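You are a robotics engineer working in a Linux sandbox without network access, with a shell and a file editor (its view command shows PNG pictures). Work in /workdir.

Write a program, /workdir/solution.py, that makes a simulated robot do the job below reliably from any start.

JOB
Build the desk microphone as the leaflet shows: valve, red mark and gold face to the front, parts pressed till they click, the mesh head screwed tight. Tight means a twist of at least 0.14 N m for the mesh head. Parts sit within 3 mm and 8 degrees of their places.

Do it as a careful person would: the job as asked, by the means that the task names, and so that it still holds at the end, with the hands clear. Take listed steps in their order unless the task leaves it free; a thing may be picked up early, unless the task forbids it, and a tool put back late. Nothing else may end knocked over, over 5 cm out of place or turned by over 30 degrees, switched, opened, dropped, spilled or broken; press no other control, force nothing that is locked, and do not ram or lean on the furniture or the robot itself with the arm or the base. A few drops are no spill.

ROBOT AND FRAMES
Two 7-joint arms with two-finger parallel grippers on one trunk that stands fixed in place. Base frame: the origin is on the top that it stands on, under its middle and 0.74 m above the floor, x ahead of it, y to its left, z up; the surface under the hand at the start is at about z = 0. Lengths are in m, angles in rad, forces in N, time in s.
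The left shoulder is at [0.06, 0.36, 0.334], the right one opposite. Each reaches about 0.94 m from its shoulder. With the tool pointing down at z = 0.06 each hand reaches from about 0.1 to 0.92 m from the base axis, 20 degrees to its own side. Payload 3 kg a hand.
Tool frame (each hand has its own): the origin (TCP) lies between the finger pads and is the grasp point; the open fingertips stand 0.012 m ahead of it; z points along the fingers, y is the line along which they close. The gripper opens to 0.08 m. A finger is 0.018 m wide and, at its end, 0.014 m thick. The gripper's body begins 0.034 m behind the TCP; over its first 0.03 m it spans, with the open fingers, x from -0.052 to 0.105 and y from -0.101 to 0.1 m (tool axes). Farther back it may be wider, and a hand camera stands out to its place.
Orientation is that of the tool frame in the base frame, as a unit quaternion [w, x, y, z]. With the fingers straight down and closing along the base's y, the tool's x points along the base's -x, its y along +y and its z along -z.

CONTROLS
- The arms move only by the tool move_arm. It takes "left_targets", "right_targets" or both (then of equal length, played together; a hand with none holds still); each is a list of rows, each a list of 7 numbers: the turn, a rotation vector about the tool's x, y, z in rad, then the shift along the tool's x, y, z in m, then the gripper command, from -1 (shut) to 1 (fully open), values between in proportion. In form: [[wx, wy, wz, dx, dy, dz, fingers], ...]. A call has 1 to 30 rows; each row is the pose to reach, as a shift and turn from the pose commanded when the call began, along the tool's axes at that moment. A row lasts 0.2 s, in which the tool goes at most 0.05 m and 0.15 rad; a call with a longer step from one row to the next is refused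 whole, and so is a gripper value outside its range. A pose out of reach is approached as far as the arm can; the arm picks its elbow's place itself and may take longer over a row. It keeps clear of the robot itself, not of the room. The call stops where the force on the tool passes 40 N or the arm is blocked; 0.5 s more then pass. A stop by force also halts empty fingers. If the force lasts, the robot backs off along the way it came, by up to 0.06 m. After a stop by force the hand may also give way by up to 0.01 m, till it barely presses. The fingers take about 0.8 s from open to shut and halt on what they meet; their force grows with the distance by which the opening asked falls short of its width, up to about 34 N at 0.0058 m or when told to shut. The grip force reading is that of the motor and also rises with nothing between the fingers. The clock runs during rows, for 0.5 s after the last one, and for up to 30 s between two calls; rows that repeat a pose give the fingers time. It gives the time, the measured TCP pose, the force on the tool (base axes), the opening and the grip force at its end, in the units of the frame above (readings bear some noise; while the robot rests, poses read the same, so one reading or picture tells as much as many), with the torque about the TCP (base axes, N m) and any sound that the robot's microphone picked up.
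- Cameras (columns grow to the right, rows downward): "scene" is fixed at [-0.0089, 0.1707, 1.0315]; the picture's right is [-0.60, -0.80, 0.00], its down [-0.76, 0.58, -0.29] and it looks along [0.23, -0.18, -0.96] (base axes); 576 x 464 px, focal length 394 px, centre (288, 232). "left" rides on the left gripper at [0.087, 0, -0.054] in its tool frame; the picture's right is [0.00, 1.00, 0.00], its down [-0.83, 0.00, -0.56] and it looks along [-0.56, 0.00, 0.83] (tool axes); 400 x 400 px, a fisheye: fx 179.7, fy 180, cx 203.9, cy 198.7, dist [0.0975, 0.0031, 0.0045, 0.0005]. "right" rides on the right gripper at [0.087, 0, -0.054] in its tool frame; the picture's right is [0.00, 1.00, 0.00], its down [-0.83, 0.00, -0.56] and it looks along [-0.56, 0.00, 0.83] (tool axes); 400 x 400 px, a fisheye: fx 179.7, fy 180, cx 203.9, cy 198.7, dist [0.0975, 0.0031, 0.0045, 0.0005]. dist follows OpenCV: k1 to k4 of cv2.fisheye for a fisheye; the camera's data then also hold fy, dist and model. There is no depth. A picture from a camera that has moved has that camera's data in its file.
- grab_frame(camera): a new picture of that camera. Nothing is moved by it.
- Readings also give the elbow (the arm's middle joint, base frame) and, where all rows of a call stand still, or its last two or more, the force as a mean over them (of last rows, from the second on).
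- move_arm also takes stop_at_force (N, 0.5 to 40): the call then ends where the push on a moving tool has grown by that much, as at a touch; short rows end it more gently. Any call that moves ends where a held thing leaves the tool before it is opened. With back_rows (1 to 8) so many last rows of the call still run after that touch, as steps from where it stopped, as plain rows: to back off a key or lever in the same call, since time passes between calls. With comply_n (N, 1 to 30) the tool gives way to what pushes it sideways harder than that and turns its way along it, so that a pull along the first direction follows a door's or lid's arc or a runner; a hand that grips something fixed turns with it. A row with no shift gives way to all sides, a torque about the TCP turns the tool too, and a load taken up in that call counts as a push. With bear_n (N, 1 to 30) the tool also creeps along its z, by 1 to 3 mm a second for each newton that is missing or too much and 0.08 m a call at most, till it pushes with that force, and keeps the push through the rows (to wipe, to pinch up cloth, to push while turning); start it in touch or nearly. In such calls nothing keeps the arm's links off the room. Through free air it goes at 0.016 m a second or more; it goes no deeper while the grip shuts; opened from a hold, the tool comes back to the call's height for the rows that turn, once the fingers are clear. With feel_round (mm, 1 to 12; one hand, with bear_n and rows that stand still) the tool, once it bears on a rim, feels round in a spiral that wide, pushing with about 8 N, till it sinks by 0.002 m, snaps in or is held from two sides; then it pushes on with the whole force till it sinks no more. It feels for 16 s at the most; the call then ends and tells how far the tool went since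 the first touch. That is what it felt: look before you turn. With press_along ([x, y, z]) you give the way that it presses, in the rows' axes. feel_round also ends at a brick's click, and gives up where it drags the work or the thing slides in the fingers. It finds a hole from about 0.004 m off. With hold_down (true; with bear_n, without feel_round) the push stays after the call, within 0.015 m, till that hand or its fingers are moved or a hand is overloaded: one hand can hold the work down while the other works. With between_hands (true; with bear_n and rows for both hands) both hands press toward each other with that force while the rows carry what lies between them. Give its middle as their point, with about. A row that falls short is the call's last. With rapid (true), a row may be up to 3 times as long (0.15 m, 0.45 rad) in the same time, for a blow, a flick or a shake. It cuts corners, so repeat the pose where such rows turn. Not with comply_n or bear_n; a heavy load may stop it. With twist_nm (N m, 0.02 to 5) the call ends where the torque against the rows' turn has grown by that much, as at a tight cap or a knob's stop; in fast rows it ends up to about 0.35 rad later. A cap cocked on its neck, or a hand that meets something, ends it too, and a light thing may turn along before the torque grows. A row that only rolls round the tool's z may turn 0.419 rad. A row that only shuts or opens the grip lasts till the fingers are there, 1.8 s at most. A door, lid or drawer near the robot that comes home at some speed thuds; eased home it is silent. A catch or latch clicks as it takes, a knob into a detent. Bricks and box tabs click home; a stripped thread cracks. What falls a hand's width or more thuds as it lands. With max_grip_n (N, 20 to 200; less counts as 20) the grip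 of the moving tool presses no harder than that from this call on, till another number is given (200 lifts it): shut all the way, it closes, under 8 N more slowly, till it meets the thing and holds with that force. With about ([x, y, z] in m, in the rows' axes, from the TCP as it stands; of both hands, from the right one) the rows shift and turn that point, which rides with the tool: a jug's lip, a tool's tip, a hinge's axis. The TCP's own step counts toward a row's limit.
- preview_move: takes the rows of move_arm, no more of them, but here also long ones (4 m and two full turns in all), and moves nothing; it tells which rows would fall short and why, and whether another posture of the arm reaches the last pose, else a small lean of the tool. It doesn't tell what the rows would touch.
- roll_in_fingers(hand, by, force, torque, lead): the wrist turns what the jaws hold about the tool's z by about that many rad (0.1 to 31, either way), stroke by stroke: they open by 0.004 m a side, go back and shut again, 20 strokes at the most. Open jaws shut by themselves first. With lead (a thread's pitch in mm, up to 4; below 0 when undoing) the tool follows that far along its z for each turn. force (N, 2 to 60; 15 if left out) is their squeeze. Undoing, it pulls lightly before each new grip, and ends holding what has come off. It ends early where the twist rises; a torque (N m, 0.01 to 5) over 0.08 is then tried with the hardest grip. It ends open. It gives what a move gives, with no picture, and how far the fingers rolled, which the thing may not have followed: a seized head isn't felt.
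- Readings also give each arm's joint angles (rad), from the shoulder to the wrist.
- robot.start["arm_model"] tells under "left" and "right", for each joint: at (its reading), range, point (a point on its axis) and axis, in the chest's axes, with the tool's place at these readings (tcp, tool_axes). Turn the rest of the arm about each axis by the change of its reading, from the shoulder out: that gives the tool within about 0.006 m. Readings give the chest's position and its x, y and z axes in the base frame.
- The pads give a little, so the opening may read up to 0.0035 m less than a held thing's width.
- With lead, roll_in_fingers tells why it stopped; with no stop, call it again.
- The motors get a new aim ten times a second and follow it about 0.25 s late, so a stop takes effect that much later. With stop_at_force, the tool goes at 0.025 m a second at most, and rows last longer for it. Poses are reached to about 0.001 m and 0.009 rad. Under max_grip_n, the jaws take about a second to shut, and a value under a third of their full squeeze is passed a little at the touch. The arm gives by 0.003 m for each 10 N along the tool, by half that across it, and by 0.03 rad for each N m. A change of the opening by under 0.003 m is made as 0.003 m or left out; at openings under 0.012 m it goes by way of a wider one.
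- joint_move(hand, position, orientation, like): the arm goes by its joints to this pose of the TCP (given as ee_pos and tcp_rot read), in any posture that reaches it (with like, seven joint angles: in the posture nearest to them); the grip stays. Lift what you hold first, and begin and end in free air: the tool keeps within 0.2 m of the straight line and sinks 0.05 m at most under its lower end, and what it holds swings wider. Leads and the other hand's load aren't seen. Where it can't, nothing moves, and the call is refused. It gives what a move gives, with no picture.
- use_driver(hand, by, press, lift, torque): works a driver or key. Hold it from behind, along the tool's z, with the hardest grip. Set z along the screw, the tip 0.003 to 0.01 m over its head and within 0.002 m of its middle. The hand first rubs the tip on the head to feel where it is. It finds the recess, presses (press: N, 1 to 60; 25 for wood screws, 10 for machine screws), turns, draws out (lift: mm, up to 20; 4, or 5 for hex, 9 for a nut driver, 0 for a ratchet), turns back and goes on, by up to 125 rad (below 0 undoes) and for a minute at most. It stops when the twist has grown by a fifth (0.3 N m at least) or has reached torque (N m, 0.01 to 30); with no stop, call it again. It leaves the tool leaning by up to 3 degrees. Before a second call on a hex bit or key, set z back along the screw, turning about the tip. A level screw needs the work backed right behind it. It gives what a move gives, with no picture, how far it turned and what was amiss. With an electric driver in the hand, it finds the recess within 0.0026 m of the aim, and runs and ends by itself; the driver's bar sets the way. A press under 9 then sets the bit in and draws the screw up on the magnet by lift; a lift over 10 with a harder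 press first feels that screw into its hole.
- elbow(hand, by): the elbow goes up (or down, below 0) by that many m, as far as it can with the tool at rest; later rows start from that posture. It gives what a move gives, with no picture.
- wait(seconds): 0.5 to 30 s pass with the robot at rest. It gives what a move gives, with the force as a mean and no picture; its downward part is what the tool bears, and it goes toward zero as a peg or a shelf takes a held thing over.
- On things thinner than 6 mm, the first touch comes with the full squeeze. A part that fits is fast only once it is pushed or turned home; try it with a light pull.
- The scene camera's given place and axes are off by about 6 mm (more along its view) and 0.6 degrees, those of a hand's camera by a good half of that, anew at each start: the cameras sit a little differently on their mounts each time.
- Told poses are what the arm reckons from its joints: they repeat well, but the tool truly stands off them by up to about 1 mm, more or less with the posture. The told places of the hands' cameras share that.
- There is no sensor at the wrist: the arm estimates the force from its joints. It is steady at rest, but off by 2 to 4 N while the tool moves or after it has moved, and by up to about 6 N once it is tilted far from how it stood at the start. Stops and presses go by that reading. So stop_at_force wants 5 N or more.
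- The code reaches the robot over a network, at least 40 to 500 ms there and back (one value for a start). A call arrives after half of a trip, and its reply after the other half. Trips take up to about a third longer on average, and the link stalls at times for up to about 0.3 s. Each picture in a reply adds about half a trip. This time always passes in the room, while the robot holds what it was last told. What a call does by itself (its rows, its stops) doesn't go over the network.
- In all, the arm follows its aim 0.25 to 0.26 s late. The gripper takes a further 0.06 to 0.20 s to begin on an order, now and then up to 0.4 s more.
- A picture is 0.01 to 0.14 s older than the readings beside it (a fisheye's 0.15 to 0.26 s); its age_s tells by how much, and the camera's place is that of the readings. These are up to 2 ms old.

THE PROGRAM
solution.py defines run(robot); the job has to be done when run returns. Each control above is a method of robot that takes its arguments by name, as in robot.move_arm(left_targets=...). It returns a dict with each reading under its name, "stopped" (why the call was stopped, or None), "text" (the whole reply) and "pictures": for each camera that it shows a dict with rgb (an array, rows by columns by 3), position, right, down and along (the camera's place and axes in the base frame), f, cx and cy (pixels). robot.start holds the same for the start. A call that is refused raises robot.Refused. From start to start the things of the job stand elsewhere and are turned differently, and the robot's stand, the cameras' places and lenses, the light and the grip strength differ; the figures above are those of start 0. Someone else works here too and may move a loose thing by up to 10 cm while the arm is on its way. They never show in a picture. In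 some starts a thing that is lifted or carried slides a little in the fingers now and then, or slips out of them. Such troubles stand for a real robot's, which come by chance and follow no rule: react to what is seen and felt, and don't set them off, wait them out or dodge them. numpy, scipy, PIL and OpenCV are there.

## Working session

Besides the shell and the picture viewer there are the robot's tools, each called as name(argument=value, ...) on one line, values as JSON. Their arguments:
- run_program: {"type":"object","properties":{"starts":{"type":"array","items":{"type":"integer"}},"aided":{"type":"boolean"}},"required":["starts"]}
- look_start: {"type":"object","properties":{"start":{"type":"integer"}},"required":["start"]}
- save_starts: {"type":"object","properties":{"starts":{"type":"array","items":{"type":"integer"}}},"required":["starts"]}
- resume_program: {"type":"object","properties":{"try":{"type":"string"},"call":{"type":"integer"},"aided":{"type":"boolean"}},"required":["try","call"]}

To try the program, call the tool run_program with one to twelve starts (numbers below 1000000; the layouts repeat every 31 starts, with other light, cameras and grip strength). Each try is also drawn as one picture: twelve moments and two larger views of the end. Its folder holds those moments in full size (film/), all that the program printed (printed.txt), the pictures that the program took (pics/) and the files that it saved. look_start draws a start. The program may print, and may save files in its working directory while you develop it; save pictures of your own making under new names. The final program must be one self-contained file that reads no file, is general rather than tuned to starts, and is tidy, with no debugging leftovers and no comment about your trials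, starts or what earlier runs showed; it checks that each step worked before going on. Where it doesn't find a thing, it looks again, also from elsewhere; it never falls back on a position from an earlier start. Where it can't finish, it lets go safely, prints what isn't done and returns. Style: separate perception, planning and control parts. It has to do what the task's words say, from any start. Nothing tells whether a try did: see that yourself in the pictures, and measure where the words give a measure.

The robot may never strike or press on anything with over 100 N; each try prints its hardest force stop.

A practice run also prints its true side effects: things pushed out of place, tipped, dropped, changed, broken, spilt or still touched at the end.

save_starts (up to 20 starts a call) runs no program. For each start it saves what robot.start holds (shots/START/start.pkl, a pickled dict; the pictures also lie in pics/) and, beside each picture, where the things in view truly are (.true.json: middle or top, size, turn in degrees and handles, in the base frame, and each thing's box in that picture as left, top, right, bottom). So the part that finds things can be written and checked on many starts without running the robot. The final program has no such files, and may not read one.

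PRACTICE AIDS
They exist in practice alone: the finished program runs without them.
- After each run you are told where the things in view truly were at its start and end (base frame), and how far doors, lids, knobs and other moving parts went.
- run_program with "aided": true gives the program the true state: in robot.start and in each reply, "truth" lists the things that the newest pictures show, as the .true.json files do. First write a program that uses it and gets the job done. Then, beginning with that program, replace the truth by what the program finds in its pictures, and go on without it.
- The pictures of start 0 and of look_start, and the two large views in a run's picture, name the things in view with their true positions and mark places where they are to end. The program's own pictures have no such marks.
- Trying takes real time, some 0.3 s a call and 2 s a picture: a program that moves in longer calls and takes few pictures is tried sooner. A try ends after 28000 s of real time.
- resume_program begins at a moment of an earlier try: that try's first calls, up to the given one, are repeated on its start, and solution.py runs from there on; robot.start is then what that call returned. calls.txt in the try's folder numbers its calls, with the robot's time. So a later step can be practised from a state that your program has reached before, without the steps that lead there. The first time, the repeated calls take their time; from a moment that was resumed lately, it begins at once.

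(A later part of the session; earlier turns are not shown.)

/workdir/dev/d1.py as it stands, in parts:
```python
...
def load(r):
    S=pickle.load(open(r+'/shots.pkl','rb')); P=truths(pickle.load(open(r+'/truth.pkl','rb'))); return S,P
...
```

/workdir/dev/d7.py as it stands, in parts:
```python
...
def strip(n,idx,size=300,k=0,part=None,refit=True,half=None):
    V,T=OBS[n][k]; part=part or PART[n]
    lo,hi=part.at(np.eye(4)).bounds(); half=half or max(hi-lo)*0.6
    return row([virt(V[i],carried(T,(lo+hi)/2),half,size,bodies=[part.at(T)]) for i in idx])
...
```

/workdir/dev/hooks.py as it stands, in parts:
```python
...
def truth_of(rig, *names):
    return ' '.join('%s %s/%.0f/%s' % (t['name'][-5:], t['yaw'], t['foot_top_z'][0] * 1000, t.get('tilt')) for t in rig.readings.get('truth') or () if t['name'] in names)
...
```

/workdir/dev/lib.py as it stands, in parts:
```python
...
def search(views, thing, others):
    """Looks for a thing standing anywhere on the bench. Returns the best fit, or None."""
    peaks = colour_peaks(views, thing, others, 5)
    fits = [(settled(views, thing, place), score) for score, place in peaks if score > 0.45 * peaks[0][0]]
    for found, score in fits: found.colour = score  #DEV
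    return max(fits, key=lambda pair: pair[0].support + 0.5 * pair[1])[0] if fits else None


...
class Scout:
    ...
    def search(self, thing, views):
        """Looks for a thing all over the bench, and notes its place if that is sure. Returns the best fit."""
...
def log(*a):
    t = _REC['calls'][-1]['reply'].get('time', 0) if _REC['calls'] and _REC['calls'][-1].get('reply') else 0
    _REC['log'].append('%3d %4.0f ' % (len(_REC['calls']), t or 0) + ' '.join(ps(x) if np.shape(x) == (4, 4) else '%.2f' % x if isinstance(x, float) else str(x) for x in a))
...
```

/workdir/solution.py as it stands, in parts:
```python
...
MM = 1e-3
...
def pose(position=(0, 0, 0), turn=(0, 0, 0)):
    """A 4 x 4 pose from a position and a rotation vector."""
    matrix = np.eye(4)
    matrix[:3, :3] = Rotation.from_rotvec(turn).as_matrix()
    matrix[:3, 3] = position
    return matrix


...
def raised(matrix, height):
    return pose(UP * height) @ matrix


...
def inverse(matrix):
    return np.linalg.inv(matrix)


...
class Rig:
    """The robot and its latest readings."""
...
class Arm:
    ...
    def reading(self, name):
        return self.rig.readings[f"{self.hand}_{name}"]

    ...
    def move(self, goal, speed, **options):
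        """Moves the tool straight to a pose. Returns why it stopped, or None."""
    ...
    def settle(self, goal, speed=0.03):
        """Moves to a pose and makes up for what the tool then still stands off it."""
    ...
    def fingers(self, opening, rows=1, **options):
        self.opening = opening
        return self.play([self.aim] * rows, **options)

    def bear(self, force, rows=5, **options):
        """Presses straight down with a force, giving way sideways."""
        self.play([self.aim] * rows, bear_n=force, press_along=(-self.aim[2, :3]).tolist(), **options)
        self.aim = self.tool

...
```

```bash
cd /workdir; cat > dev/L <<'E'
#!/bin/bash
cut -c1-${2:-175} /workdir/runs/$1/log.txt | sed 's/  */ /g; s/stop: stopped in row/STOP/; s/the force on the tool changed.*//; s/\[ /[/g; s/ \]/]/g'
E
chmod +x dev/L; for s in 100 101 102 103 104 105; do echo == $s; dev/L 045_start$s | awk '/-----/{p=$0} /TRUE SLIDE/{print $0, "|", p}' | python -c "
import sys,re
for l in sys.stdin:
    m=re.search(r'\[(.*?)\] tilt (\S+)',l)
    if not m: print(l.strip()); continue
    v=[float(x) for x in m.group(1).split()]
    if max(map(abs,v))>1.6 or m.group(2) not in('None','0','1'): print(l.strip())
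"; dev/L 045_start$s | grep -e 'left the tool' -e TROUBLE -e REFUSED; done
```

```text
== 100
311 0 TROUBLE no longer in its place: mesh head
== 101
 81 115 TROUBLE no longer in its place: transformer can
 89 0 TROUBLE no longer in its place: transformer can
247 320 ~ joint_move stop: stopped (right hand): the held thing left the tool; the commanded pose is now the measured
247 320 TROUBLE the right arm did not get through: stopped (right hand): the held thing left the tool; the commanded pose is now the measured one
299 0 TROUBLE the body sleeve is not to be seen
343 0 TROUBLE the body sleeve is not to be seen
397 0 TROUBLE neither hand can get at the body sleeve
397 0 TROUBLE neither hand can get at the body sleeve
397 0 TROUBLE neither hand can get at the body sleeve
== 102
== 103
== 104
377 0 TRUE SLIDE [-0.2 -1.8 0.1] tilt 0 | 356 0 ----- fit the body sleeve
380 0 TRUE SLIDE [-0.3 -1.7 -0.1] tilt 0 | 356 0 ----- fit the body sleeve
 93 0 TROUBLE the frame is not to be seen
313 525 TROUBLE the glass valve is not in the rack
323 537 TROUBLE the glass valve is not in the rack
== 105
 57 0 TROUBLE no longer in its place: foot
```

```bash
cd /workdir; for s in 102 104 105; do echo == $s; dev/L 045_start$s 200| sed -n '/fit the mesh head/,$p' | grep -v -e TRUE -e 'held' -e 'check' -e racked | cut -c1-150; done
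```

```text
== 102
306 0 ----- fit the mesh head
306 0 plan mesh head right cost 1.76 pitch -10 [1.4 0.3 -0. 2.4 0. 0.7 0.1] slack 5
317 0 at grip [-0. 0.6 -0.7] [-0.2 0.1 0.1]
319 426 gripped gap 52.5 27.20 [-1.5, 1.7, 0.0]
326 0 base head plate [-0.2 0.1 0.] [0. 0. 0.] 0.60 36
330 0 base head plate [-0.3 -0.2 0.] [0. 0. 0.] 0.47 28
332 440 before [0.4 0.5 -0.5] [-0.1 0.1 -0.]
337 0 after [-0.4 -0.5 -0.3] [0. 0. -0.] 0.70 85
337 0 ----- screw the mesh head tight
337 0 sweep left [-0.3 -0.2 1.5 2.4 0.3 0.8 0.9] 1.10 1.60
354 0 centre [0.2 -0.1 -0.4] [0. 0. -0.] 0.80 [0.1 0.1 0.1] [0. 0. 0.] off [0.046 0.056 0.]
363 488 stroke 0.90 to 0.90 F 8>8 twist 0.07 [-0.5 0.1] [-0.4 -0.2] w 53.1 plate -92.0/120/0 head 175.0/140/0
367 494 stroke 0.09 to 0.99 F 8>8 twist 0.02 [0. 0.1] [0. -0.] w 52.9 plate -92.0/120/0 head 170.0/140/0
376 505 stroke 0.90 to 1.89 F 2>2 twist 0.04 [0.3 -0.3] [0. -0.4] w 52.6 plate -92.0/120/0 head 119.0/139/0
385 517 stroke 0.90 to 2.79 F 4>6 twist 0.01 [-0.6 0.1] [-0.3 -0.4] w 52.5 plate -92.0/120/0 head 68.0/139/0
392 526 ~ joint_move heard: pop
394 528 stroke 0.90 to 3.54 F 8>8 twist 0.00 [0.6 0.2] [0.1 0.3] w 52.6 plate -88.0/121/0 head 28.0/140/0
397 532 GAVE UP the head plate came unlatched
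399 537 real 465 s, cpu 30 s
== 104
482 0 ----- fit the mesh head
482 0 plan mesh head right cost 1.71 pitch -10 [1.2 0.5 0.1 2. -0.1 0.8 -0.2] slack 5
496 0 at grip [0.1 0.8 -0.3] [0.1 -0. 0.]
498 773 gripped gap 52.4 43.10 [-0.8, -1.5, 3.0]
505 0 base head plate [-0. 0.1 0.] [0. 0. 0.] 0.69 31
508 0 base head plate [-0.2 -0.3 0.] [0. 0. 0.] 0.72 26
510 786 before [-0.5 0. -0.5] [0.1 -0. -0.2]
515 0 after [-0.2 -0.6 0.4] [0. 0. 0.] 0.68 87
515 0 ----- screw the mesh head tight
515 0 sweep left [-0.4 -0.3 1.5 2.4 0.4 0.8 0.7] 1.30 1.60
532 0 centre [-0.1 0.1 -0.7] [0. 0. 0.] 0.71 [-0.1 0.3 0.2] [0. 0. 0.] off [-0.07 0.126 0.]
541 837 stroke 0.90 to 0.90 F 4>4 twist -0.01 [0.1 0.1] [-0. 0.6] w 52.9 plate -99.0/120/0 head -179.0/140/0
543 840 ~ move_arm heard: pop
546 844 ~ move_arm heard: snap
546 844 stroke 0.90 to 1.05 F 6>6 twist -0.01 [-0.1 0.2] [0.2 -0.] w 52.9 plate -103.0/120/0 head 177.0/140/0
556 0 centre [0.6 -1.2 -0.7] [0. 0. 0.] 0.71 [-0.1 0.3 0.2] [0. 0. 0.] off [0.072 -0.08 0.]
565 873 stroke 0.90 to 1.95 F 5>6 twist 0.00 [-0.4 0.1] [-0.4 0.8] w 52.8 plate -103.0/120/0 head 126.0/139/0
567 877 ~ move_arm heard: pop
570 880 stroke 0.90 to 2.10 F 9>9 twist 0.10 [0.7 0.2] [-0.2 0.9] w 53.0 plate -107.0/121/0 head 122.0/141/0
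573 884 GAVE UP the head plate came unlatched
575 890 real 686 s, cpu 81 s
== 105
337 0 ----- fit the mesh head
337 0 plan mesh head right cost 1.50 pitch 0 [1.2 0.4 0.1 2.2 -0.1 0.5 0.1] slack 5
348 0 at grip [0.2 -0.3 -0.7] [-0.2 0. -0.2]
349 502 gripped gap 52.5 32.30 [-0.3, -2.1, 0.0]
356 0 base head plate [-0.2 0. 0.] [0. 0. 0.] 0.68 52
360 0 base head plate [-0.3 0. 0.] [0. 0. 0.] 0.72 48
361 515 before [-0. 0.3 0.2] [0.1 -0. 0.1]
366 0 after [0.4 0.6 -0.4] [0. 0. 0.] 0.66 92
366 0 ----- screw the mesh head tight
366 0 sweep left [-0.5 -0.3 1.4 2.4 0.4 0.8 0.4] 1.60 1.60
383 0 centre [0.2 0.4 -0.8] [0. 0. 0.] 0.82 [0.4 -0.4 -0.3] [0. 0. 0.] off [0.062 0.409 0.]
387 562 ~ joint_move heard: pop
389 565 ~ move_arm heard: snap
389 565 stroke 0.90 to 0.30 F 6>6 twist 0.02 [0.4 -0.1] [-0.2 -0.] w 53.0 plate -108.0/120/0 head -112.0/140/0
399 0 centre [-0.8 1.1 -1.] [0. 0. 0.] 0.75 [0.3 -0.4 -0.3] [0. 0. 0.] off [-0.044 0.451 0.]
408 595 stroke 0.90 to 1.20 F 1>2 twist 0.00 [-0.3 -0.3] [-0.7 -0.3] w 52.8 plate -108.0/120/0 head -162.0/139/0
410 598 ~ move_arm heard: pop
413 602 ~ move_arm heard: snap
413 602 stroke 0.90 to 1.35 F 5>4 twist 0.03 [-0.3 0.5] [-0.4 0.1] w 52.7 plate -107.0/120/0 head -167.0/139/0
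423 0 centre [-0.4 1.7 -1.] [0. 0. 0.] 0.80 [0.4 -0.6 -0.4] [0. 0. 0.] off [0.05 0.337 0.]
425 624 ~ move_arm heard: pop
428 628 ~ move_arm heard: snap
428 628 stroke 0.90 to 1.50 F 7>7 twist 0.05 [0. 0.1] [0.1 -0.4] w 52.8 plate -107.0/120/0 head -171.0/139/0
438 0 centre [-0.6 1.9 -0.8] [0. 0. 0.] 0.81 [0.2 -0.5 -0.4] [0. 0. 0.] off [0.126 0.398 0.]
447 658 stroke 0.90 to 2.40 F 6>6 twist 0.02 [0.2 0.2] [0.1 -0.7] w 52.8 plate -107.0/120/0 head 137.0/139/0
456 670 stroke 0.90 to 3.30 F 4>4 twist 0.05 [0.1 -0.2] [0.1 -0.6] w 52.7 plate -107.0/120/0 head 85.0/139/0
458 674 ~ move_arm heard: pop
461 678 stroke 0.90 to 3.45 F 6>6 twist -0.01 [0.4 0.4] [0.3 -0.6] w 52.7 plate -106.0/120/1 head 81.0/139/1
464 682 GAVE UP the head plate came unlatched
466 688 real 556 s, cpu 26 s
```

```bash
cd /workdir; ls dev | tr '\n' ' '; echo; for r in runs/03[1-9]* runs/04[0-3]*; do echo "$r $(wc -l < $r/printed.txt) $(grep -c pop $r/printed.txt)"; done; ls runs/045_start104
```

```text
D14.pkl D15.pkl E009.pkl L __pycache__ a.txt b.txt body.py build.py c1.py c2.py c3.py c4.py cam.py count d1.py d2.py d3.py d4.py d5.py d6.py d7.py d8.py d9.py e_head.py e_head2.py e_prev.py exp.py f1.py f2.py f3.py f4.py fit0.py geo.py hooks.py hx.py kin.py lib.py look.py m.png m2.png p1.py p2.py par.pkl par2.pkl plan0.py r.py rec.py rig.py s1.py s2.py sheet.py solution_016.py src_ctx5 t1.py t2.py t3.py t4.py t5.py t6.py t7.py t8.py t9.py v1.py v2.py 
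runs/031_start33 16 2
runs/032_start33 21 2
runs/033_start33 11 2
runs/034_start33 20 0
runs/035_start33 26 0
runs/036_start33 7 1
runs/037_start33 16 1
runs/038_start33 3 0
runs/039_start33 2 0
runs/040_start33 7 1
runs/041_start33 14 0
runs/042_start33 14 0
runs/043_start33 12 0
calls.txt
film
film.png
log.txt
pics
printed.txt
rec.pkl
solution.py
```

```bash
cd /workdir; for s in 100 103; do echo == $s; dev/L 045_start$s 200| sed -n '/screw the mesh head/,/fit the left/p' | grep -v -e TRUE -e 'held' -e 'check' -e racked | cut -c1-130; done
```

```text
== 100
337 0 ----- screw the mesh head tight
337 0 sweep right [0.8 -0.4 0.2 2.8 0.1 0.7 0.9] 1.60 1.00
352 0 centre [-0.4 -0.1 0.1] [0. 0. -0.] 0.78 [0. -0.4 -0.2] [0. 0. 0.] off [0.017 0.211 0.]
361 587 stroke 0.90 to 0.90 F 2>2 twist -0.01 [0.4 0.] [-0.1 0.1] w 52.7 plate -98.0/120/0 head -85.0/140/0
370 601 stroke 0.90 to 1.80 F 5>4 twist -0.01 [-0.3 0.1] [-0.1 0.1] w 52.6 plate -98.0/120/0 head -136.0/139/0
379 614 stroke 0.90 to 2.70 F 6>6 twist 0.10 [0. 0.2] [0. 0.1] w 52.7 plate -98.0/120/0 head 172.0/139/0
383 620 stroke 0.09 to 2.79 F 7>7 twist -0.01 [0. 0.3] [0. 0.1] w 52.4 plate -98.0/120/0 head 167.0/139/0
392 634 stroke 0.90 to 3.69 F 5>5 twist 0.04 [-0.5 0.] [-0.2 0.2] w 52.3 plate -98.0/120/0 head 115.0/139/0
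401 650 stroke 0.90 to 4.59 F 6>6 twist 0.01 [-0.2 0.2] [0. 0.1] w 52.3 plate -98.0/120/0 head 64.0/139/0
410 664 stroke 0.90 to 5.49 F 5>6 twist 0.00 [0.1 -0.4] [0. 0.1] w 52.3 plate -98.0/120/0 head 12.0/139/0
419 677 stroke 0.90 to 6.39 F 3>3 twist 0.03 [0.1 -0.1] [0.1 0.1] w 52.1 plate -98.0/120/0 head -40.0/138/0
428 691 stroke 0.90 to 7.29 F 8>8 twist -0.02 [0.1 0.] [0.1 0.1] w 52.2 plate -98.0/120/0 head -91.0/138/0
437 705 stroke 0.90 to 8.19 F 5>8 twist 0.00 [0. -0.3] [-0.1 0.1] w 52.2 plate -98.0/120/0 head -143.0/138/0
446 718 stroke 0.90 to 9.09 F 4>4 twist -0.02 [0. 0.] [0. 0.1] w 52.0 plate -98.0/120/0 head 165.0/138/0
455 732 stroke 0.90 to 9.99 F 6>5 twist -0.03 [0.2 0.1] [0.2 0.] w 52.0 plate -98.0/120/0 head 113.0/137/0
464 745 stroke 0.90 to 10.89 F 8>8 twist -0.03 [-0.3 -0.5] [-0.3 0.4] w 52.1 plate -98.0/120/0 head 62.0/137/0
473 759 stroke 0.90 to 11.79 F 5>5 twist -0.03 [0.3 0.1] [0.2 0.1] w 52.0 plate -98.0/120/0 head 11.0/137/0
482 772 stroke 0.90 to 12.69 F 3>4 twist -0.03 [-0.1 -0.1] [-0.1 0.3] w 51.8 plate -98.0/120/0 head -40.0/137/0
491 786 stroke 0.90 to 13.59 F 7>7 twist -0.03 [0. 0.3] [0.1 0.2] w 51.9 plate -98.0/120/0 head -92.0/137/0
500 799 stroke 0.90 to 14.49 F 8>7 twist 0.03 [-0.3 -0.1] [-0.1 0.2] w 52.0 plate -98.0/120/0 head -144.0/136/0
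509 813 stroke 0.90 to 15.39 F 7>8 twist 0.01 [0.6 -0.5] [0.2 0.] w 52.1 plate -98.0/120/0 head 165.0/136/0
518 828 stroke 0.90 to 16.29 F 6>5 twist 0.10 [-0.2 0.5] [-0.2 0.4] w 52.1 plate -98.0/120/0 head 113.0/136/0
522 834 stroke 0.09 to 16.38 F 10>10 twist 0.00 [-0.1 -0.4] [0.1 -0.1] w 51.9 plate -98.0/120/0 head 108.0/136/0
531 847 stroke 0.90 to 17.28 F 8>8 twist 0.01 [0.1 0.2] [0.1 0.3] w 52.1 plate -98.0/120/0 head 57.0/136/0
537 856 stroke 0.32 to 17.60 F 6>4 twist 0.00 [0. -0.1] [0.2 0.2] w 52.0 plate -98.0/120/0 head 39.0/136/0
542 864 stroke 0.25 to 17.85 F 8>7 twist 0.02 [0.1 0.3] [0.2 0.2] w 51.8 plate -98.0/120/0 head 24.0/136/0
547 871 stroke 0.25 to 18.10 F 13>13 twist 0.02 [0.4 0.3] [0.1 0.1] w 51.8 plate -98.0/120/0 head 10.0/136/0
552 879 stroke 0.25 to 18.35 F 10>10 twist 0.00 [0.2 0.] [-0.1 0.2] w 51.7 plate -98.0/120/0 head -4.0/135/0
557 886 stroke 0.25 to 18.60 F 10>10 twist 0.15 [-0.3 0.1] [-0.2 0.3] w 51.6 plate -98.0/120/0 head -18.0/135/0
559 889 ~ move_arm heard: pop
562 894 ~ move_arm heard: snap
562 894 stroke 0.09 to 18.69 F 13>13 twist -0.08 [-0.1 -0.6] [0.2 -0.7] w 51.7 plate -100.0/120/0 head -21.0/135/0
567 901 stroke 0.25 to 18.94 F 13>13 twist 0.22 [-0.2 0.3] [-0.1 0.1] w 51.7 plate -100.0/120/0 head -35.0/135/0
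570 0 redness 1.91
570 0 mark [0. 0. 0.] [0. 0. -7.5]
572 907 ----- fit the left knob
== 103
341 0 ----- screw the mesh head tight
341 0 sweep right [0.9 -0.3 -0. 2.7 -0. 0.7 1.1] 1.60 0.80
356 0 centre [0.2 0.3 0.3] [0. 0. -0.] 0.83 [-0.2 -0.1 -0.1] [0. 0. 0.] off [-0.122 0.025 0.]
365 462 stroke 0.90 to 0.90 F 5>5 twist -0.03 [-0. 0.] [-0. 0.3] w 52.9 plate -106.0/120/0 head -171.0/140/0
374 472 stroke 0.90 to 1.80 F 6>7 twist -0.02 [-0. 0.] [0.2 0.2] w 52.9 plate -106.0/120/0 head 137.0/139/0
383 483 stroke 0.90 to 2.70 F 5>5 twist -0.02 [0.2 0.2] [0.3 0.1] w 52.9 plate -106.0/120/0 head 86.0/139/0
392 494 stroke 0.90 to 3.60 F 5>4 twist -0.03 [0.1 0.] [0.1 0.3] w 52.8 plate -106.0/120/0 head 35.0/139/0
401 506 stroke 0.90 to 4.50 F 10>9 twist 0.05 [-0.2 -0.3] [-0.1 0.4] w 53.0 plate -106.0/120/0 head -17.0/139/0
410 518 stroke 0.90 to 5.40 F 7>6 twist -0.02 [-0.3 0.1] [-0.2 0.2] w 53.1 plate -106.0/120/0 head -69.0/139/0
419 529 stroke 0.90 to 6.30 F 4>3 twist 0.00 [0.3 0.2] [0.3 0.2] w 52.9 plate -106.0/120/0 head -119.0/138/0
428 540 stroke 0.90 to 7.20 F 6>6 twist -0.03 [0.4 0.2] [0.5 0.1] w 53.0 plate -106.0/120/0 head -171.0/138/0
437 551 stroke 0.90 to 8.10 F 7>7 twist -0.02 [0.1 -0.5] [0.2 0.3] w 53.0 plate -106.0/120/0 head 138.0/138/0
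446 564 stroke 0.90 to 9.00 F 4>4 twist 0.06 [0.2 0.3] [0.2 0.2] w 52.9 plate -106.0/120/0 head 86.0/138/0
450 569 stroke 0.09 to 9.09 F 7>7 twist 0.00 [0.1 0.2] [0.1 0.2] w 52.6 plate -106.0/120/0 head 82.0/138/0
459 578 stroke 0.90 to 9.99 F 10>9 twist -0.29 [-1. 0.1] [-0.5 0.6] w 52.9 plate -106.0/120/0 head 30.0/137/0
468 589 stroke 0.90 to 10.89 F 6>7 twist -0.02 [0.2 -0.4] [0.2 0.2] w 52.9 plate -106.0/120/0 head -22.0/137/0
477 600 stroke 0.90 to 11.79 F 4>4 twist -0.04 [-0. 0.1] [0.1 0.4] w 52.8 plate -106.0/120/0 head -73.0/137/0
486 611 stroke 0.90 to 12.69 F 5>6 twist 0.02 [-0. 0.6] [-0. 0.4] w 52.7 plate -106.0/120/0 head -125.0/137/0
495 621 stroke 0.90 to 13.59 F 8>7 twist 0.00 [-0. 0.2] [0.1 0.4] w 52.8 plate -106.0/120/0 head -176.0/137/0
497 625 ~ move_arm heard: pop
500 628 ~ move_arm heard: snap
500 628 stroke 0.90 to 13.74 F 5>5 twist 0.02 [0.1 -0.8] [-0. -0.5] w 52.8 plate -111.0/120/0 head 179.0/136/0
510 0 centre [1. -0.1 0.4] [0. 0. -0.] 0.82 [-0.1 -0.1 -0.1] [0. 0. 0.] off [-0.078 0.198 0.]
519 653 stroke 0.90 to 14.64 F 3>3 twist 0.00 [-0.4 -0.2] [0.2 -0.] w 52.6 plate -111.0/120/0 head 129.0/136/0
528 665 stroke 0.90 to 15.54 F 6>6 twist -0.06 [0.4 -0.2] [-0. -0.2] w 52.6 plate -111.0/120/0 head 78.0/136/0
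537 676 stroke 0.90 to 16.44 F 8>7 twist -0.02 [0.2 -0.] [0.2 -0.] w 52.7 plate -111.0/120/0 head 26.0/136/0
546 686 stroke 0.90 to 17.34 F 5>5 twist -0.01 [0.1 0.2] [-0. 0.2] w 52.6 plate -111.0/120/0 head -25.0/136/0
551 692 stroke 0.26 to 17.60 F 10>10 twist -0.03 [-0. 0.3] [-0. 0.1] w 52.9 plate -111.0/120/0 head -40.0/136/0
556 698 stroke 0.25 to 17.85 F 8>8 twist -0.02 [0.1 0.1] [-0. 0.1] w 52.6 plate -111.0/120/0 head -55.0/136/0
561 704 stroke 0.25 to 18.10 F 13>12 twist 0.02 [-0.2 0.1] [-0.2 -0.1] w 52.6 plate -111.0/120/0 head -69.0/135/0
566 709 stroke 0.25 to 18.35 F 10>10 twist 0.02 [-0.3 0.1] [-0.2 -0.1] w 52.5 plate -111.0/120/0 head -84.0/135/0
571 715 stroke 0.25 to 18.60 F 8>8 twist 0.00 [-0.1 -0.1] [-0.1 -0.1] w 52.2 plate -111.0/120/0 head -98.0/135/0
576 721 stroke 0.25 to 18.85 F 13>13 twist 0.07 [-0.2 -0.] [-0.1 -0.1] w 52.3 plate -111.0/120/0 head -112.0/135/0
580 726 stroke 0.09 to 18.94 F 10>10 twist 0.22 [-0.1 -0.1] [-0.1 -0.1] w 52.2 plate -111.0/120/0 head -117.0/135/0
583 0 redness 1.84
583 0 mark [0. -0. 0.] [0. 0. -6.3]
585 730 ----- fit the left knob
```

```bash
cd /workdir; for r in runs/03[1-7]* runs/040*; do echo "== $r"; cut -c1-190 $r/printed.txt; done; sed -n '/^def run/,$p' runs/033_start33/solution.py | tail -40
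```

```text
== runs/031_start33
over     [244.4 -66.3 187.8] [ 0.4 -1.1  0.9] [0.07, 0.02, -0.16] 52.1    
dropped  [244.2 -66.4 187.6] [ 0.3 -1.2  1.2] [0.04, 0.01, -0.13] 66.3    
dropped  head [243.2 -66.7 140.1] 0.80 body [243.6 -67.2] 0.86/83 tool [244.2 -66.4 187.6] plate -113/120.0/0  head -94/140.0/0
upright  head [243.3 -66.7 140.2] 0.78 body [243.6 -67.2] 0.79/99 tool [243.5 -66.5 176. ] plate -113/120.0/0  head -94/140.0/0
roll2    [243.8 -66.8 175.8] [-0.8 -0.1  1.3] [-0.14, 0.0, -0.13] 66.7   0.401 plate -113/120/0 psule -112/133/0  head -117/140/0
r        head [243.4 -66.8 139.6] 0.69 body [243.7 -67.3] 0.83/100 tool [243.8 -66.8 175.8] plate -113/120.0/0  head -117/140.0/0
roll2    [243.4 -67.  175.7] [-0.6 -0.2  3.4] [-0.06, -0.01, -0.21] 66.7   0.401 plate -113/120/0 psule -112/133/0  head -140/140/0
r        head [243.4 -67.1 139.9] 0.76 body [243.6 -67.4] 0.78/99 tool [243.4 -67.  175.7] plate -113/120.0/0  head -140/140.0/0
roll2    [243.4 -67.1 175.5] [ 1.8 -1.8  1.9] [0.21, 0.13, -0.13] 66.7   0.401 plate -113/120/0 psule -112/133/0  head -163/140/0
r        head [243.6 -67.2 139.8] 0.76 body [243.8 -67.5] 0.85/99 tool [243.4 -67.1 175.5] plate -113/120.0/0  head -163/140.0/0
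roll2    [243.5 -67.1 175.6] [-0.6 -1.4  1.6] [0.12, -0.13, -0.12] 66.7   0.401 plate -113/120/0 psule -112/133/0  head 174/139/0
r        head [243.6 -66.9 139.7] 0.80 body [243.8 -67. ] 0.86/98 tool [243.5 -67.1 175.6] plate -113/120.0/0  head 174/139.0/0
roll8    [243.1 -67.  174.1] [ 0.2 -1.   1.7] [0.15, 0.06, -0.11] 66.3   6.004 plate -113/120/0 psule -112/133/0  head -169/138/0
  *roll  [242.8 -67.1 173.2] [ 0.5 -0.5  2.5] [-0.14, 0.07, -0.07] 52.5 pop as come off its thread and is still held 4.189 plate -113/120/0 psule -112/133/0  head -49/137/0
roll8    [242.8 -67.1 173.2] [ 0.5 -0.5  2.5] [-0.14, 0.07, -0.07] 52.5 pop as come off its thread and is still held 4.189 plate -113/120/0 psule -112/133/0  head -49/137/0
end      head [242.5 -67.2 137.2] 0.74 body [243.4 -67.5] 0.85/101 tool [242.8 -67.1 173.2] plate -113/120.0/0  head -49/137.0/0
== runs/032_start33
roll     [243.3 -67.1 173.1] [0.1 1.4 2.9] [-0.2, 0.13, -0.12] 66.7   3.997 plate -113/120/0 psule -112/133/0  head -38/137/0
     2 None 516.8 [ 0.269 -0.433  0.86   2.862  0.553  0.646  1.855]
roll     [243.1 -67.3 172.3] [ 0.4 -0.1  2.7] [-0.17, 0.14, -0.09] 66.7   3.997 plate -113/120/0 psule -112/133/0  head 93/136/0
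     3 None 544.6 [ 0.672 -0.332  0.393  2.89   0.232  0.562 -0.204]
  *go    [243.2 -67.5 171.8] [-0.4  0.7  1.1] [-0.29, 0.16, -0.12] 52.5 pop as come off its thread and is still held 1.431 plate -112/120/0 psule -111/133/0  head 12/136/0
roll     [243.2 -67.5 171.8] [-0.4  0.7  1.1] [-0.29, 0.16, -0.12] 52.5 pop as come off its thread and is still held 1.431 plate -112/120/0 psule -111/133/0  head 12/136/0
     2 it has come off its thread and is still held 551.0 [ 0.435 -0.372  0.668  2.876  0.398  0.599  1.11 ]
  *twist [242.9 -67.6 173.8] [-1.5 -0.8  2.7] [-0.25, 0.16, -0.18] 53.5 snap   plate -112/120/0 psule -110/133/0  head 12/136/0
pre      [242.7 -67.6 173.7] [ 1.8 -0.5  1.4] [-0.12, 0.31, -0.25] 53.5    plate -112/120/0 psule -110/133/0  head 7/136/0
grip 3.0 [242.7 -67.6 173.7] [ 1.3 -0.2  1.6] [-0.13, 0.31, -0.26] 53.5    plate -112/120/0 psule -110/133/0  head 7/136/0
tw0      [242.8 -67.5 173.6] [0.8 0.4 1.6] [-0.18, 0.21, -0.24] 53.5    plate -112/120/0 psule -110/133/0  head 5/136/0
tw1      [242.8 -67.5 173.6] [-0.5 -0.2  1.6] [0.01, 0.16, -0.06] 53.1    plate -112/120/0 psule -110/133/0  head 3/136/0
tw2      [242.8 -67.4 173.6] [-1.3 -4.3  2.7] [0.04, 0.13, 0.0] 53.1    plate -112/120/0 psule -110/133/0  head 0/136/0
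tw3      [242.7 -67.4 173.8] [-0.3 -2.3  0.9] [0.2, 0.21, 0.0] 53.1    plate -112/120/0 psule -110/133/0  head -2/136/0
tw4      [242.7 -67.4 173.8] [ 0.3 -1.8  0.8] [0.23, 0.21, -0.04] 53.1    plate -112/120/0 psule -110/133/0  head -4/136/0
tw5      [242.7 -67.4 173.8] [ 0.4 -0.3  1.9] [-0.07, 0.32, -0.04] 53.1    plate -112/120/0 psule -110/133/0  head -6/136/0
tw6      [242.8 -67.4 173.8] [-1.1 -0.4  2.2] [-0.07, 0.13, -0.09] 53.1    plate -112/120/0 psule -110/133/0  head -9/136/0
tw7      [242.8 -67.4 173.8] [-0.4 -0.4  1.7] [-0.11, 0.06, -0.17] 53.1    plate -112/120/0 psule -110/133/0  head -11/136/0
tw8      [242.8 -67.3 173.8] [ 0.2 -2.   1.9] [0.04, 0.1, -0.19] 53.1    plate -112/120/0 psule -110/133/0  head -13/136/0
tw9      [242.8 -67.3 173.8] [-0.7 -2.3  1.6] [0.13, 0.02, -0.27] 53.1    plate -112/120/0 psule -110/133/0  head -16/136/0
open     [242.8 -67.3 173.7] [-0.7 -2.5  1.4] [0.15, 0.03, -0.27] 66.3    plate -112/120/0 psule -110/133/0  head -16/136/0
== runs/033_start33
pre      [243.1 -67.3 174.1] [ 0.6 -0.9  1.7] [0.14, 0.1, -0.11] 66.3    plate -113/120/0  head -169/138/0
grip 35.0 [243.1 -67.3 174.1] [ 0.4 -0.9  1.7] [0.13, 0.1, -0.12] 52.1    plate -113/120/0  head -169/138/0
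b1       [243.3 -67.2 174. ] [-6.2 -4.4 14. ] [0.05, 0.17, -0.12] 52.1    
back     [243.3 -67.2 174. ] [-6.  -4.6 14.2] [0.06, 0.17, -0.11] 52.1    
b-1      [243.2 -67.2 174. ] [-2.2 -4.9 13.4] [0.01, 0.14, -0.11] 52.1    
back     [243.2 -67.2 174. ] [-2.3 -5.1 13.5] [0.01, 0.13, -0.12] 52.1    
  *b2    [243.6 -67.  174.2] [-6.4 -4.7 16.5] [0.01, 0.18, -0.07] 52.1 pop   plate -113/120/0  head -169/138/0
b2       [243.6 -67.  174.2] [-6.4 -4.7 16.5] [0.01, 0.18, -0.07] 52.1 pop   
back     [243.8 -66.8 174.2] [-2.4 -4.2 13.8] [-0.01, 0.14, -0.06] 52.1    
  *b2    [244.8 -67.2 169.3] [0.8 0.  0.9] [0.09, 0.11, -0.16] 66.3 snap   plate -113/120/0  head -168/138/0
open     [244.8 -67.2 169.3] [0.8 0.  0.9] [0.09, 0.11, -0.16] 66.3 snap   plate -113/120/0  head -168/138/0
== runs/034_start33
pre      [243.1 -67.3 174.1] [ 0.3 -0.9  1.7] [0.14, 0.08, -0.1] 66.3    plate -113/120/0  head -169/138/0
1.0 [ 0.389 -0.394  0.721  2.871  0.452  0.618  1.084]
[ 0.435 -0.375  0.663  2.871  0.405  0.613 -3.269] 6.900000000000034
start    head [243.7 -67.6 138.3] 0.82 body [243.7 -67.6] 0.80/100 tool [243.4 -67.2 173.7] plate -113/120.0/0  head -169/138.0/0
[ 0.464 -0.368  0.63   2.873  0.382  0.609 -1.681] 3.5
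q        head [243.2 -67.8 139. ] 0.77 body [243.4 -67.4] 0.80/101 tool [243.2 -67.4 173.6] plate -113/120.0/0  head -169/138.0/0
[ 0.469 -0.37   0.627  2.876  0.38   0.602 -0.11 ] 3.6000000000000227
q        head [243.3 -66.8 138.1] 0.82 body [243.6 -67.5] 0.80/101 tool [242.8 -67.5 173.2] plate -113/120.0/0  head -169/138.0/0
[ 0.452 -0.375  0.648  2.875  0.396  0.607  1.449] 3.6000000000000227
q        head [243.6 -67.1 138.3] 0.77 body [243.6 -67.3] 0.88/100 tool [243.  -67.5 173.5] plate -113/120.0/0  head -169/138.0/0
grip 0.2 [243.2 -67.4 173.4] [-0.5  0.5  2.5] [-0.04, 0.16, -0.11] 53.5    
spun 0.0 [243.2 -67.3 173.4] [ 0.6 -0.8  2.8] [-0.06, -0.01, -0.18] 53.5    plate -113/120/0  head 155/138/0
spun 0.9 [243.  -67.1 173.5] [-0.8 -0.9  1.6] [-0.04, -0.08, -0.09] 53.5    plate -113/120/0  head 112/138/0
grip 0.1 [243.3 -67.  172.9] [-0.2 -1.9  1.3] [0.17, 0.01, -0.21] 53.5    
spun 0.2 [243.6 -67.8 172.5] [-1.9 -1.7  1.3] [0.05, -0.01, -0.19] 53.5    plate -113/120/0  head 100/138/0
spun 0.0 [243.4 -67.6 172.4] [0.1 0.  2.3] [-0.15, 0.16, -0.19] 53.5    plate -113/120/0  head 83/138/0
grip 0.0 [243.  -67.1 171.3] [ 0.6 -1.7  1. ] [0.26, 0.12, -0.19] 53.5    
spun 0.0 [243.2 -67.4 171.5] [1.5 2.1 3.2] [-0.37, 0.16, -0.07] 53.5    plate -113/120/0  head 71/138/0
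spun 0.1 [243.  -67.1 171.7] [ 0.5 -1.8  2.2] [0.02, -0.01, -0.08] 53.5    plate -113/120/0  head 57/137/0
open     [243.  -67.3 170.5] [ 0.5 -1.7  1.3] [0.03, 0.0, -0.12] 65.7    plate -113/120/0  head 57/137/0
== runs/035_start33
grip 2.5 [243.3 -67.3 173.6] [-0.2  1.7  1.6] [-0.23, 0.04, -0.17] 53.1    
spun 1.8 [243.4 -67.5 173.5] [-0.1 -0.4  1.3] [-0.08, 0.02, -0.1] 53.1    plate -113/120/0  head 55/137/0
spun 2.1 [243.2 -67.  173.5] [0.  0.3 1.5] [-0.02, 0.03, -0.25] 53.1    plate -113/120/0  head -88/137/0
grip 3.9 [243.2 -67.1 172.6] [ 0.3 -1.2  1. ] [0.03, 0.09, -0.12] 53.5    
spun 3.8 [243.1 -67.5 172.3] [-0.5 -1.9  0.6] [0.2, 0.05, -0.09] 53.5    plate -113/120/0  head 129/136/0
spun 4.1 [243.  -67.  172.3] [ 0.6 -0.1  2.2] [-0.05, 0.06, -0.07] 53.5    plate -113/120/0  head -13/136/0
grip 3.1 [243.5 -67.2 171.7] [-1.5 -1.5  2.2] [0.09, -0.21, -0.03] 53.5    
spun 0.6 [243.4 -67.7 171.6] [0.  1.2 1.7] [-0.12, 0.07, -0.15] 52.8  e commanded pose is now the measured one  plate -113/120/0  head -88/135/0
spun 2.3 [243.6 -67.9 172. ] [ 0.8 -2.1 -0.4] [0.09, 0.12, -0.03] 53.1    plate -113/120/0  head -94/135/0
grip 2.6 [243.4 -67.1 170.6] [ 0.1 -1.1  1.5] [0.2, 0.08, -0.23] 52.8    
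spun 1.2 [243.3 -67.2 170.8] [-0.2  0.4  3.2] [-0.06, 0.07, -0.02] 52.5    plate -113/120/0  head -94/135/0
spun 2.3 [243.4 -67.2 170.9] [-0.1  0.6  1.5] [-0.11, -0.03, -0.07] 52.8    plate -113/120/0  head -94/135/0
spun 3.5 [243.2 -67.2 171. ] [0.3 2.  1.7] [-0.41, 0.09, -0.14] 53.1    plate -113/120/0  head -94/135/0
grip 3.5 [243.1 -67.2 170.9] [0.8 2.2 1.4] [-0.4, 0.07, -0.14] 53.1    
spun 4.3 [243.1 -67.2 171. ] [ 0.2 -0.1  1.3] [-0.02, -0.07, -0.05] 53.5    plate -113/120/0  head -94/135/0
spun 4.7 [243.1 -67.2 171. ] [-2.3  0.1  2.5] [-0.11, -0.05, -0.17] 53.5    plate -113/120/0  head -94/135/0
spun 4.0 [243.1 -67.2 171.2] [-1.  -0.6  1. ] [-0.06, 0.03, -0.06] 53.5    plate -113/120/0  head -94/135/0
grip 7.0 [243.1 -67.2 171.1] [-0.5 -0.8  0.9] [-0.03, 0.05, -0.1] 53.5    
spun 7.0 [243.1 -66.8 171.1] [-0.6  0.4  4.3] [-0.18, 0.11, 0.0] 53.5    plate -113/120/0  head -94/135/0
spun 6.2 [243.1 -67.2 171.1] [ 1.4 -0.1  3.3] [0.14, -0.02, 0.06] 53.1    plate -113/120/0  head -94/135/0
spun 4.9 [243.4 -67.  170.9] [ 0.3 -1.2  3.5] [0.03, 0.17, -0.16] 52.8    plate -113/120/0  head -94/135/0
grip 6.7 [243.1 -67.3 170.7] [ 0.  -0.7  1. ] [0.04, 0.16, -0.23] 52.8    
spun 8.4 [243.4 -67.3 170.9] [0.2 0.  2.4] [-0.12, 0.1, -0.06] 52.5    plate -113/120/0  head -94/135/0
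spun 8.3 [243.6 -67.4 171.1] [0.2 0.7 2. ] [-0.17, 0.02, -0.06] 52.8    plate -113/120/0  head -94/135/0
spun 10.4 [243.5 -67.4 171.3] [ 0.5 -0.5  2.5] [-0.02, 0.1, 0.05] 53.1    plate -113/120/0  head -95/135/0
open     [243.5 -67.5 171.2] [ 0.4 -0.5  2. ] [0.0, 0.16, -0.05] 66.0    plate -113/120/0  head -94/135/0
== runs/036_start33
grip 20.9 [242.4 -67.3 171.1] [ 0.7 -0.9  3.1] [0.0, 0.21, -0.07] 53.1    plate -113/120/0  head -94/135/0
2.5:-92:-0.40 5.4:-89:-0.40 8.3:-86:-0.26 11.4:-83:-0.28 14.1:-80:-0.25 17.0:-77:-0.22 19.9:-75:-0.21 23.1:-71:-0.16 25.7:-69:-0.08 28.5:-66:0.02 31.3:-63:-0.08 34.6:-60:-0.12
31.8:-63:-0.08 28.9:-65:-0.13 25.8:-68:-0.11 23.3:-71:-0.06 20.4:-74:-0.06 17.6:-77:-0.05 14.7:-79:-0.07 11.8:-82:-0.01 9.2:-85:-0.01 6.3:-88:0.07 3.2:-91:0.02 0.7:-93:0.23 -2.4:-95:0.14
  *go    [243.4 -66.9 171.1] [-0.5 -1.7  1.1] [0.09, 0.16, -0.2] 52.8 pop   plate -111/120/0  head -72/135/0
-0.6:-93:-0.26 2.5:-89:-0.27 5.4:-87:-0.25 8.3:-84:-0.18 11.3:-81:-0.22 14.1:-78:-0.26 16.9:-75:-0.25 20.2:-72:-0.20
  *go    [243.3 -66.9 171.1] [-0.8 -1.2  0.7] [0.13, 0.16, -0.18] 65.7 snap   plate -111/120/0  head -72/135/0
open     [243.3 -66.9 171.1] [-0.8 -1.2  0.7] [0.13, 0.16, -0.18] 65.7 snap   plate -111/120/0  head -72/135/0
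== runs/037_start33
g 52.7 F 1.2>0.6 by 2.5 went 2.49 dt 4.2 yaw -88 Mz -0.02 [243.2 -67.3 171.8] 
g 50.5 F 13.9>13.7 by -0.8 went -0.78 dt 1.9 yaw -42 Mz -0.25 [243.1 -67.3 171.8] 
g 52.7 F 3.6>0.7 by 1.2 went 0.84 dt 2.1 yaw -81 Mz -0.22 [243.1 -67.3 171.5] stopped (right hand): the held thing left the tool; the commanded pose is now the measured one
g 50.5 F 14.3>14.1 by -0.8 went -0.78 dt 2.0 yaw -35 Mz -0.11 [243.1 -67.2 171.9] 
g 53.0 F 0.1>1.5 by 2.5 went 2.50 dt 4.2 yaw -101 Mz -0.08 [243.3 -67.7 171.8] 
g 50.5 F 10.5>8.5 by -0.8 went -0.79 dt 1.9 yaw -51 Mz -0.08 [241.9 -68.2 171.7] 
g 52.0 F 5.2>6.5 by 2.5 went 2.49 dt 4.2 yaw -101 Mz 0.00 [243.7 -67.3 172.2] 
g 50.5 F 10.5>10.4 by -0.8 went -0.78 dt 1.9 yaw -55 Mz -0.10 [241.6 -66.9 171.7] 
g 52.0 F 2.3>4.0 by 1.2 went 1.20 dt 2.5 yaw -95 Mz 0.04 [241.7 -68.4 171.3] 
g 50.5 F 9.0>9.8 by -0.8 went -0.80 dt 2.0 yaw -48 Mz -0.22 [241.7 -67.6 172.1] 
g 51.0 F 9.1>9.0 by 1.2 went 1.20 dt 2.5 yaw -102 Mz -0.03 [241.4 -68.  171.3] 
g 50.5 F 13.6>14.0 by -0.8 went -0.80 dt 1.9 yaw -56 Mz -0.19 [241.6 -67.4 171.7] 
g 51.0 F 9.9>3.1 by 2.5 went 2.49 dt 4.5 yaw -117 Mz 0.10 [240.3 -64.8 171.2] stopped (right hand): the held thing left the tool; the commanded pose is now the measured one
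  *go    [244.4 -67.5 172.2] [ 2.2 -1.6  2.3] [-0.03, -0.01, -0.21] 62.4 pop   plate -133/121/4  head -114/136/4
  *go    [243.3 -67.1 172.4] [-0.8  0.   1.4] [0.02, 0.04, -0.11] 50.2 thud e commanded pose is now the measured one  plate -131/-6/91  head -132/-11/91
g 50.5 F 2.9>0.1 by -0.8 went -0.50 dt 1.7 yaw -132 Mz -0.11 [243.3 -67.1 172.4] stopped (right hand): the held thing left the tool; the commanded pose is now the measured one
== runs/040_start33
j 0.052 -60 F4 -0.25 -0.30 d-0.03 (-0.1 -0.1) | -67 F3 -0.28 -0.19 d0.00 (-0.1 -0.1) | -72 F4 -0.19 -0.15 d0.02 (-0.1 -0.1) | -78 F4 -0.17 -0.07 d0.08 (-0.2 -0.1) | -82 F4 -0.15 -0.08 d0.13 
  *go    [243.1 -67.4 172.7] [-1.  -0.2  2.1] [-0.01, 0.04, -0.13] 53.5 pop   plate -115/120/0  head -96/135/0
  *go    [243.2 -67.4 172.7] [-0.4  0.   2.3] [-0.02, 0.02, -0.15] 60.4 snap   plate -115/120/0  head -96/135/0
j 0.0505 -54 F14 -0.17 -0.11 d0.01 (-0.1 0.2) | -61 F14 -0.12 -0.17 d-0.01 (0.0 0.2) | -68 F14 -0.16 -0.14 d0.04 (0.0 0.2) | -75 F14 -0.18 -0.08 d0.06 (0.1 0.2) | -81 F14 -0.14 -0.02 d0.15 (
m 0.052 -60 F7 -0.14 -0.13 d-0.03 (-0.3 0.2) | -67 F7 -0.10 0.03 d0.01 (-0.3 0.2) | -73 F7 0.02 -0.10 d0.04 (-0.2 0.1) | -80 F8 -0.13 -0.03 d0.11 (-0.2 0.1) | -87 F7 -0.13 0.07 d0.20 (-0.1 0
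m 0.0505 -59 F14 -0.22 -0.22 d-0.03 (-0.1 0.2) | -66 F14 -0.19 -0.26 d-0.02 (-0.1 0.2) | -73 F14 -0.24 -0.15 d0.02 (-0.1 0.2) | -80 F14 -0.17 -0.08 d0.11 (0.0 0.1) | -86 F14 -0.19 0.05 d0.15
j 0.049 -60 F20 -0.20 -0.26 d-0.02 (0.1 0.4) | -67 F21 -0.23 -0.23 d0.02 (0.1 0.4) | -73 F21 -0.26 -0.10 d0.06 (0.1 0.2) | -80 F20 -0.17 -0.09 d0.11 (0.0 0.2) | -87 F21 -0.20 0.02 d0.16 (0.1
def run(robot):
    h=H(robot); a=h.a; h.listen(); rig=h.rig; h.tag='go'; a.opening=0.066
    T=tool_pose((0.2432,-0.0672,0.174),yaw_of(a.tool)+math.pi); a.move(T,0.02); h.rep('pre',1)
    a.fingers(0,max_grip_n=200); h.rep('grip %.1f'%a.reading('finger_force'),1)
    down=dict(press_along=[0,0,1])
    for d in (0.001,0.002,0.003,0.004):
        for sgn in (1,-1):
            h.tag='b%g'%(d*sgn*1000)
            a.bear(15,5,hold_down=True); base=a.tool.copy(); base[:2,3]=T[:2,3]
            a.play([pose((sgn*d*k/4,0,0))@base for k in (1,2,3,4,4,4)],bear_n=15,hold_down=True,**down); h.rep(h.tag); a.aim=a.tool
            base=a.tool.copy(); base[:2,3]=T[:2,3]
            a.play([base]*3,bear_n=15,hold_down=True,**down); h.rep('back'); a.aim=a.tool
            if rig.clicks<0: break
        if rig.clicks<0: break
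    a.fingers(0.066); h.rep('open',1)
```

```bash
cd /workdir; cat > dev/mk.py <<'E'
"mk.py RUN CALL exp.py: solution.py = library + state of RUN at CALL + experiment"
import sys,pickle,glob,numpy as np
run,call,exp=sys.argv[1],int(sys.argv[2]),sys.argv[3]
R=pickle.load(open(f'/workdir/runs/{run}/rec.pkl','rb'))
N=[n for n in R['notes'] if n['call']<=call]
mounts={n['hand']:n['mount'].tolist() for n in N if 'mount' in n}
c=[n for n in N if n['kind']=='centre']
aft=[n for n in N if n['kind']=='after']
text = "\n\n".join(open(f).read().strip("\n") + "\n" for f in sorted(glob.glob('/workdir/src/*.py')))
hooks=open('/workdir/dev/hooks.py').read()
state=f"\nMOUNTS={mounts}\nHAND={c[-1]['hand']!r}\nMIDDLE=np.array({c[-1]['middle'].tolist()})\n" if c else f"\nMOUNTS={mounts}\n"
state+=f"AFTER={ {n['part']:n['place'].tolist() for n in aft} }\n"
open('/workdir/solution.py','w').write(text+state+open(exp).read()+hooks)
E
cat > dev/x1.py <<'E'
def run(robot):
    rig=Rig(robot); rig.latched=0; a=rig.arms[HAND]; a.mount=np.array(MOUNTS[HAND]); a.opening=0.062
    seat=np.array(AFTER['mesh head']); M=MIDDLE.copy(); M[:2,3]=(seat@pose((0.0002,0.0003,0)))[:2,3]
    log('tool in seat',inverse(seat)@M)
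    def rep(tag): log(tag,((inverse(seat)@a.tool)[:3,3]*1000).round(1),seat[:3,:3].T@a.reading('wrist_force'),a.reading('moment'),'F',a.reading('finger_force'),truth_of(rig,'head plate'))
    a.settle(M); rep('pre')
    for w in (0.0505,):
      for d in ((0,1),(0,-1),(1,0),(-1,0)):
        a.settle(M); a.fingers(w,rows=3); rep('grip')
        D=seat[:3,:3]@np.array([*d,0.])
        for k in range(1,13):
            a.move(pose(D*k*0.4*MM)@M,0.02)
            if rig.latched<0 or k%3==0: rep('%s %.1f'%(d,k*0.4))
            if rig.latched<0: break
        a.move(M,0.02); rep('back'); a.fingers(0.062,rows=3); rep('open')
        if rig.latched<0:
            a.move(raised(M,0.045),0.05); a.fingers(0.02); a.move(raised(M,0.03),0.02,stop_at_force=6)
            for f in (11,15,18,21,24):
                a.bear(f); rep('bear %d'%f)
                if rig.latched>=0: break
            a.move(raised(M,0.045),0.05); a.fingers(0.066); a.move(M,0.03); a.fingers(0.062)
            if rig.latched<0: return
E
python dev/mk.py 045_start103 419 dev/x1.py; sed -n 417,421p runs/045_start103/calls.txt | cut -c1-150
```

```text
417 527.0 s joint_move
418 528.0 s joint_move
419 529.3 s move_arm
420 531.3 s joint_move
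421 532.7 s move_arm
```

resume_program(try="045_start103", call=419, aided=true)

```text
start 103: the program ran to its end; ended at 573 s after 40 calls; force stops 0; side effects: vm basket is still touched; picture: runs/046_start103/film.png
truly, at the start (base frame, m): microphone foot middle [0.297, -0.06, 0.025], turned -105.0 degrees; damper ring middle [0.122, 0.039, 0.005], turned -118.0 degrees; green amplifier board middle [0.32, -0.21, 0.036], turned -90.0 degrees; body sleeve middle [0.137, 0.142, 0.035], turned -86.0 degrees; transformer can middle [0.386, 0.083, 0.016], turned -96.0 degrees; microphone frame middle [0.19, -0.214, 0.041], turned -88.0 degrees; glass valve middle [0.315, -0.275, 0.038], turned -90.0 degrees; head plate middle [0.206, -0.296, 0.011], turned -87.0 degrees; gold capsule middle [0.315, -0.33, 0.037], turned -90.0 degrees; mesh head middle [0.234, 0.216, 0.032], turned -104.0 degrees; cream knob middle [0.408, 0.129, 0.009], turned -83.0 degrees; cream knob middle [0.332, 0.241, 0.009], turned -61.0 degrees; pop screen middle [0.315, -0.405, 0.091], turned -90.0 degrees; microphone leaflet middle [0.571, -0.024, 0.133], turned -84.0 degrees
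truly, at the end (base frame, m): microphone foot middle [0.297, -0.06, 0.025], turned -105.0 degrees; damper ring middle [0.309, -0.063, 0.033], turned -133.0 degrees; green amplifier board middle [0.317, -0.066, 0.089], turned -104.0 degrees; body sleeve middle [0.309, -0.063, 0.091], turned -129.0 degrees; transformer can middle [0.348, -0.018, 0.045], turned -111.0 degrees; microphone frame middle [0.309, -0.063, 0.079], turned -105.0 degrees; glass valve middle [0.297, -0.06, 0.085], turned -75.0 degrees; head plate middle [0.309, -0.063, 0.131], turned -105.0 degrees; gold capsule middle [0.309, -0.063, 0.158], turned -104.0 degrees; mesh head middle [0.309, -0.063, 0.17], turned -118.0 degrees; cream knob middle [0.408, 0.129, 0.009], turned -83.0 degrees; cream knob middle [0.332, 0.241, 0.009], turned -61.0 degrees; pop screen middle [0.315, -0.405, 0.091], turned -90.0 degrees; microphone leaflet middle [0.571, -0.024, 0.133], turned -84.0 degrees
```

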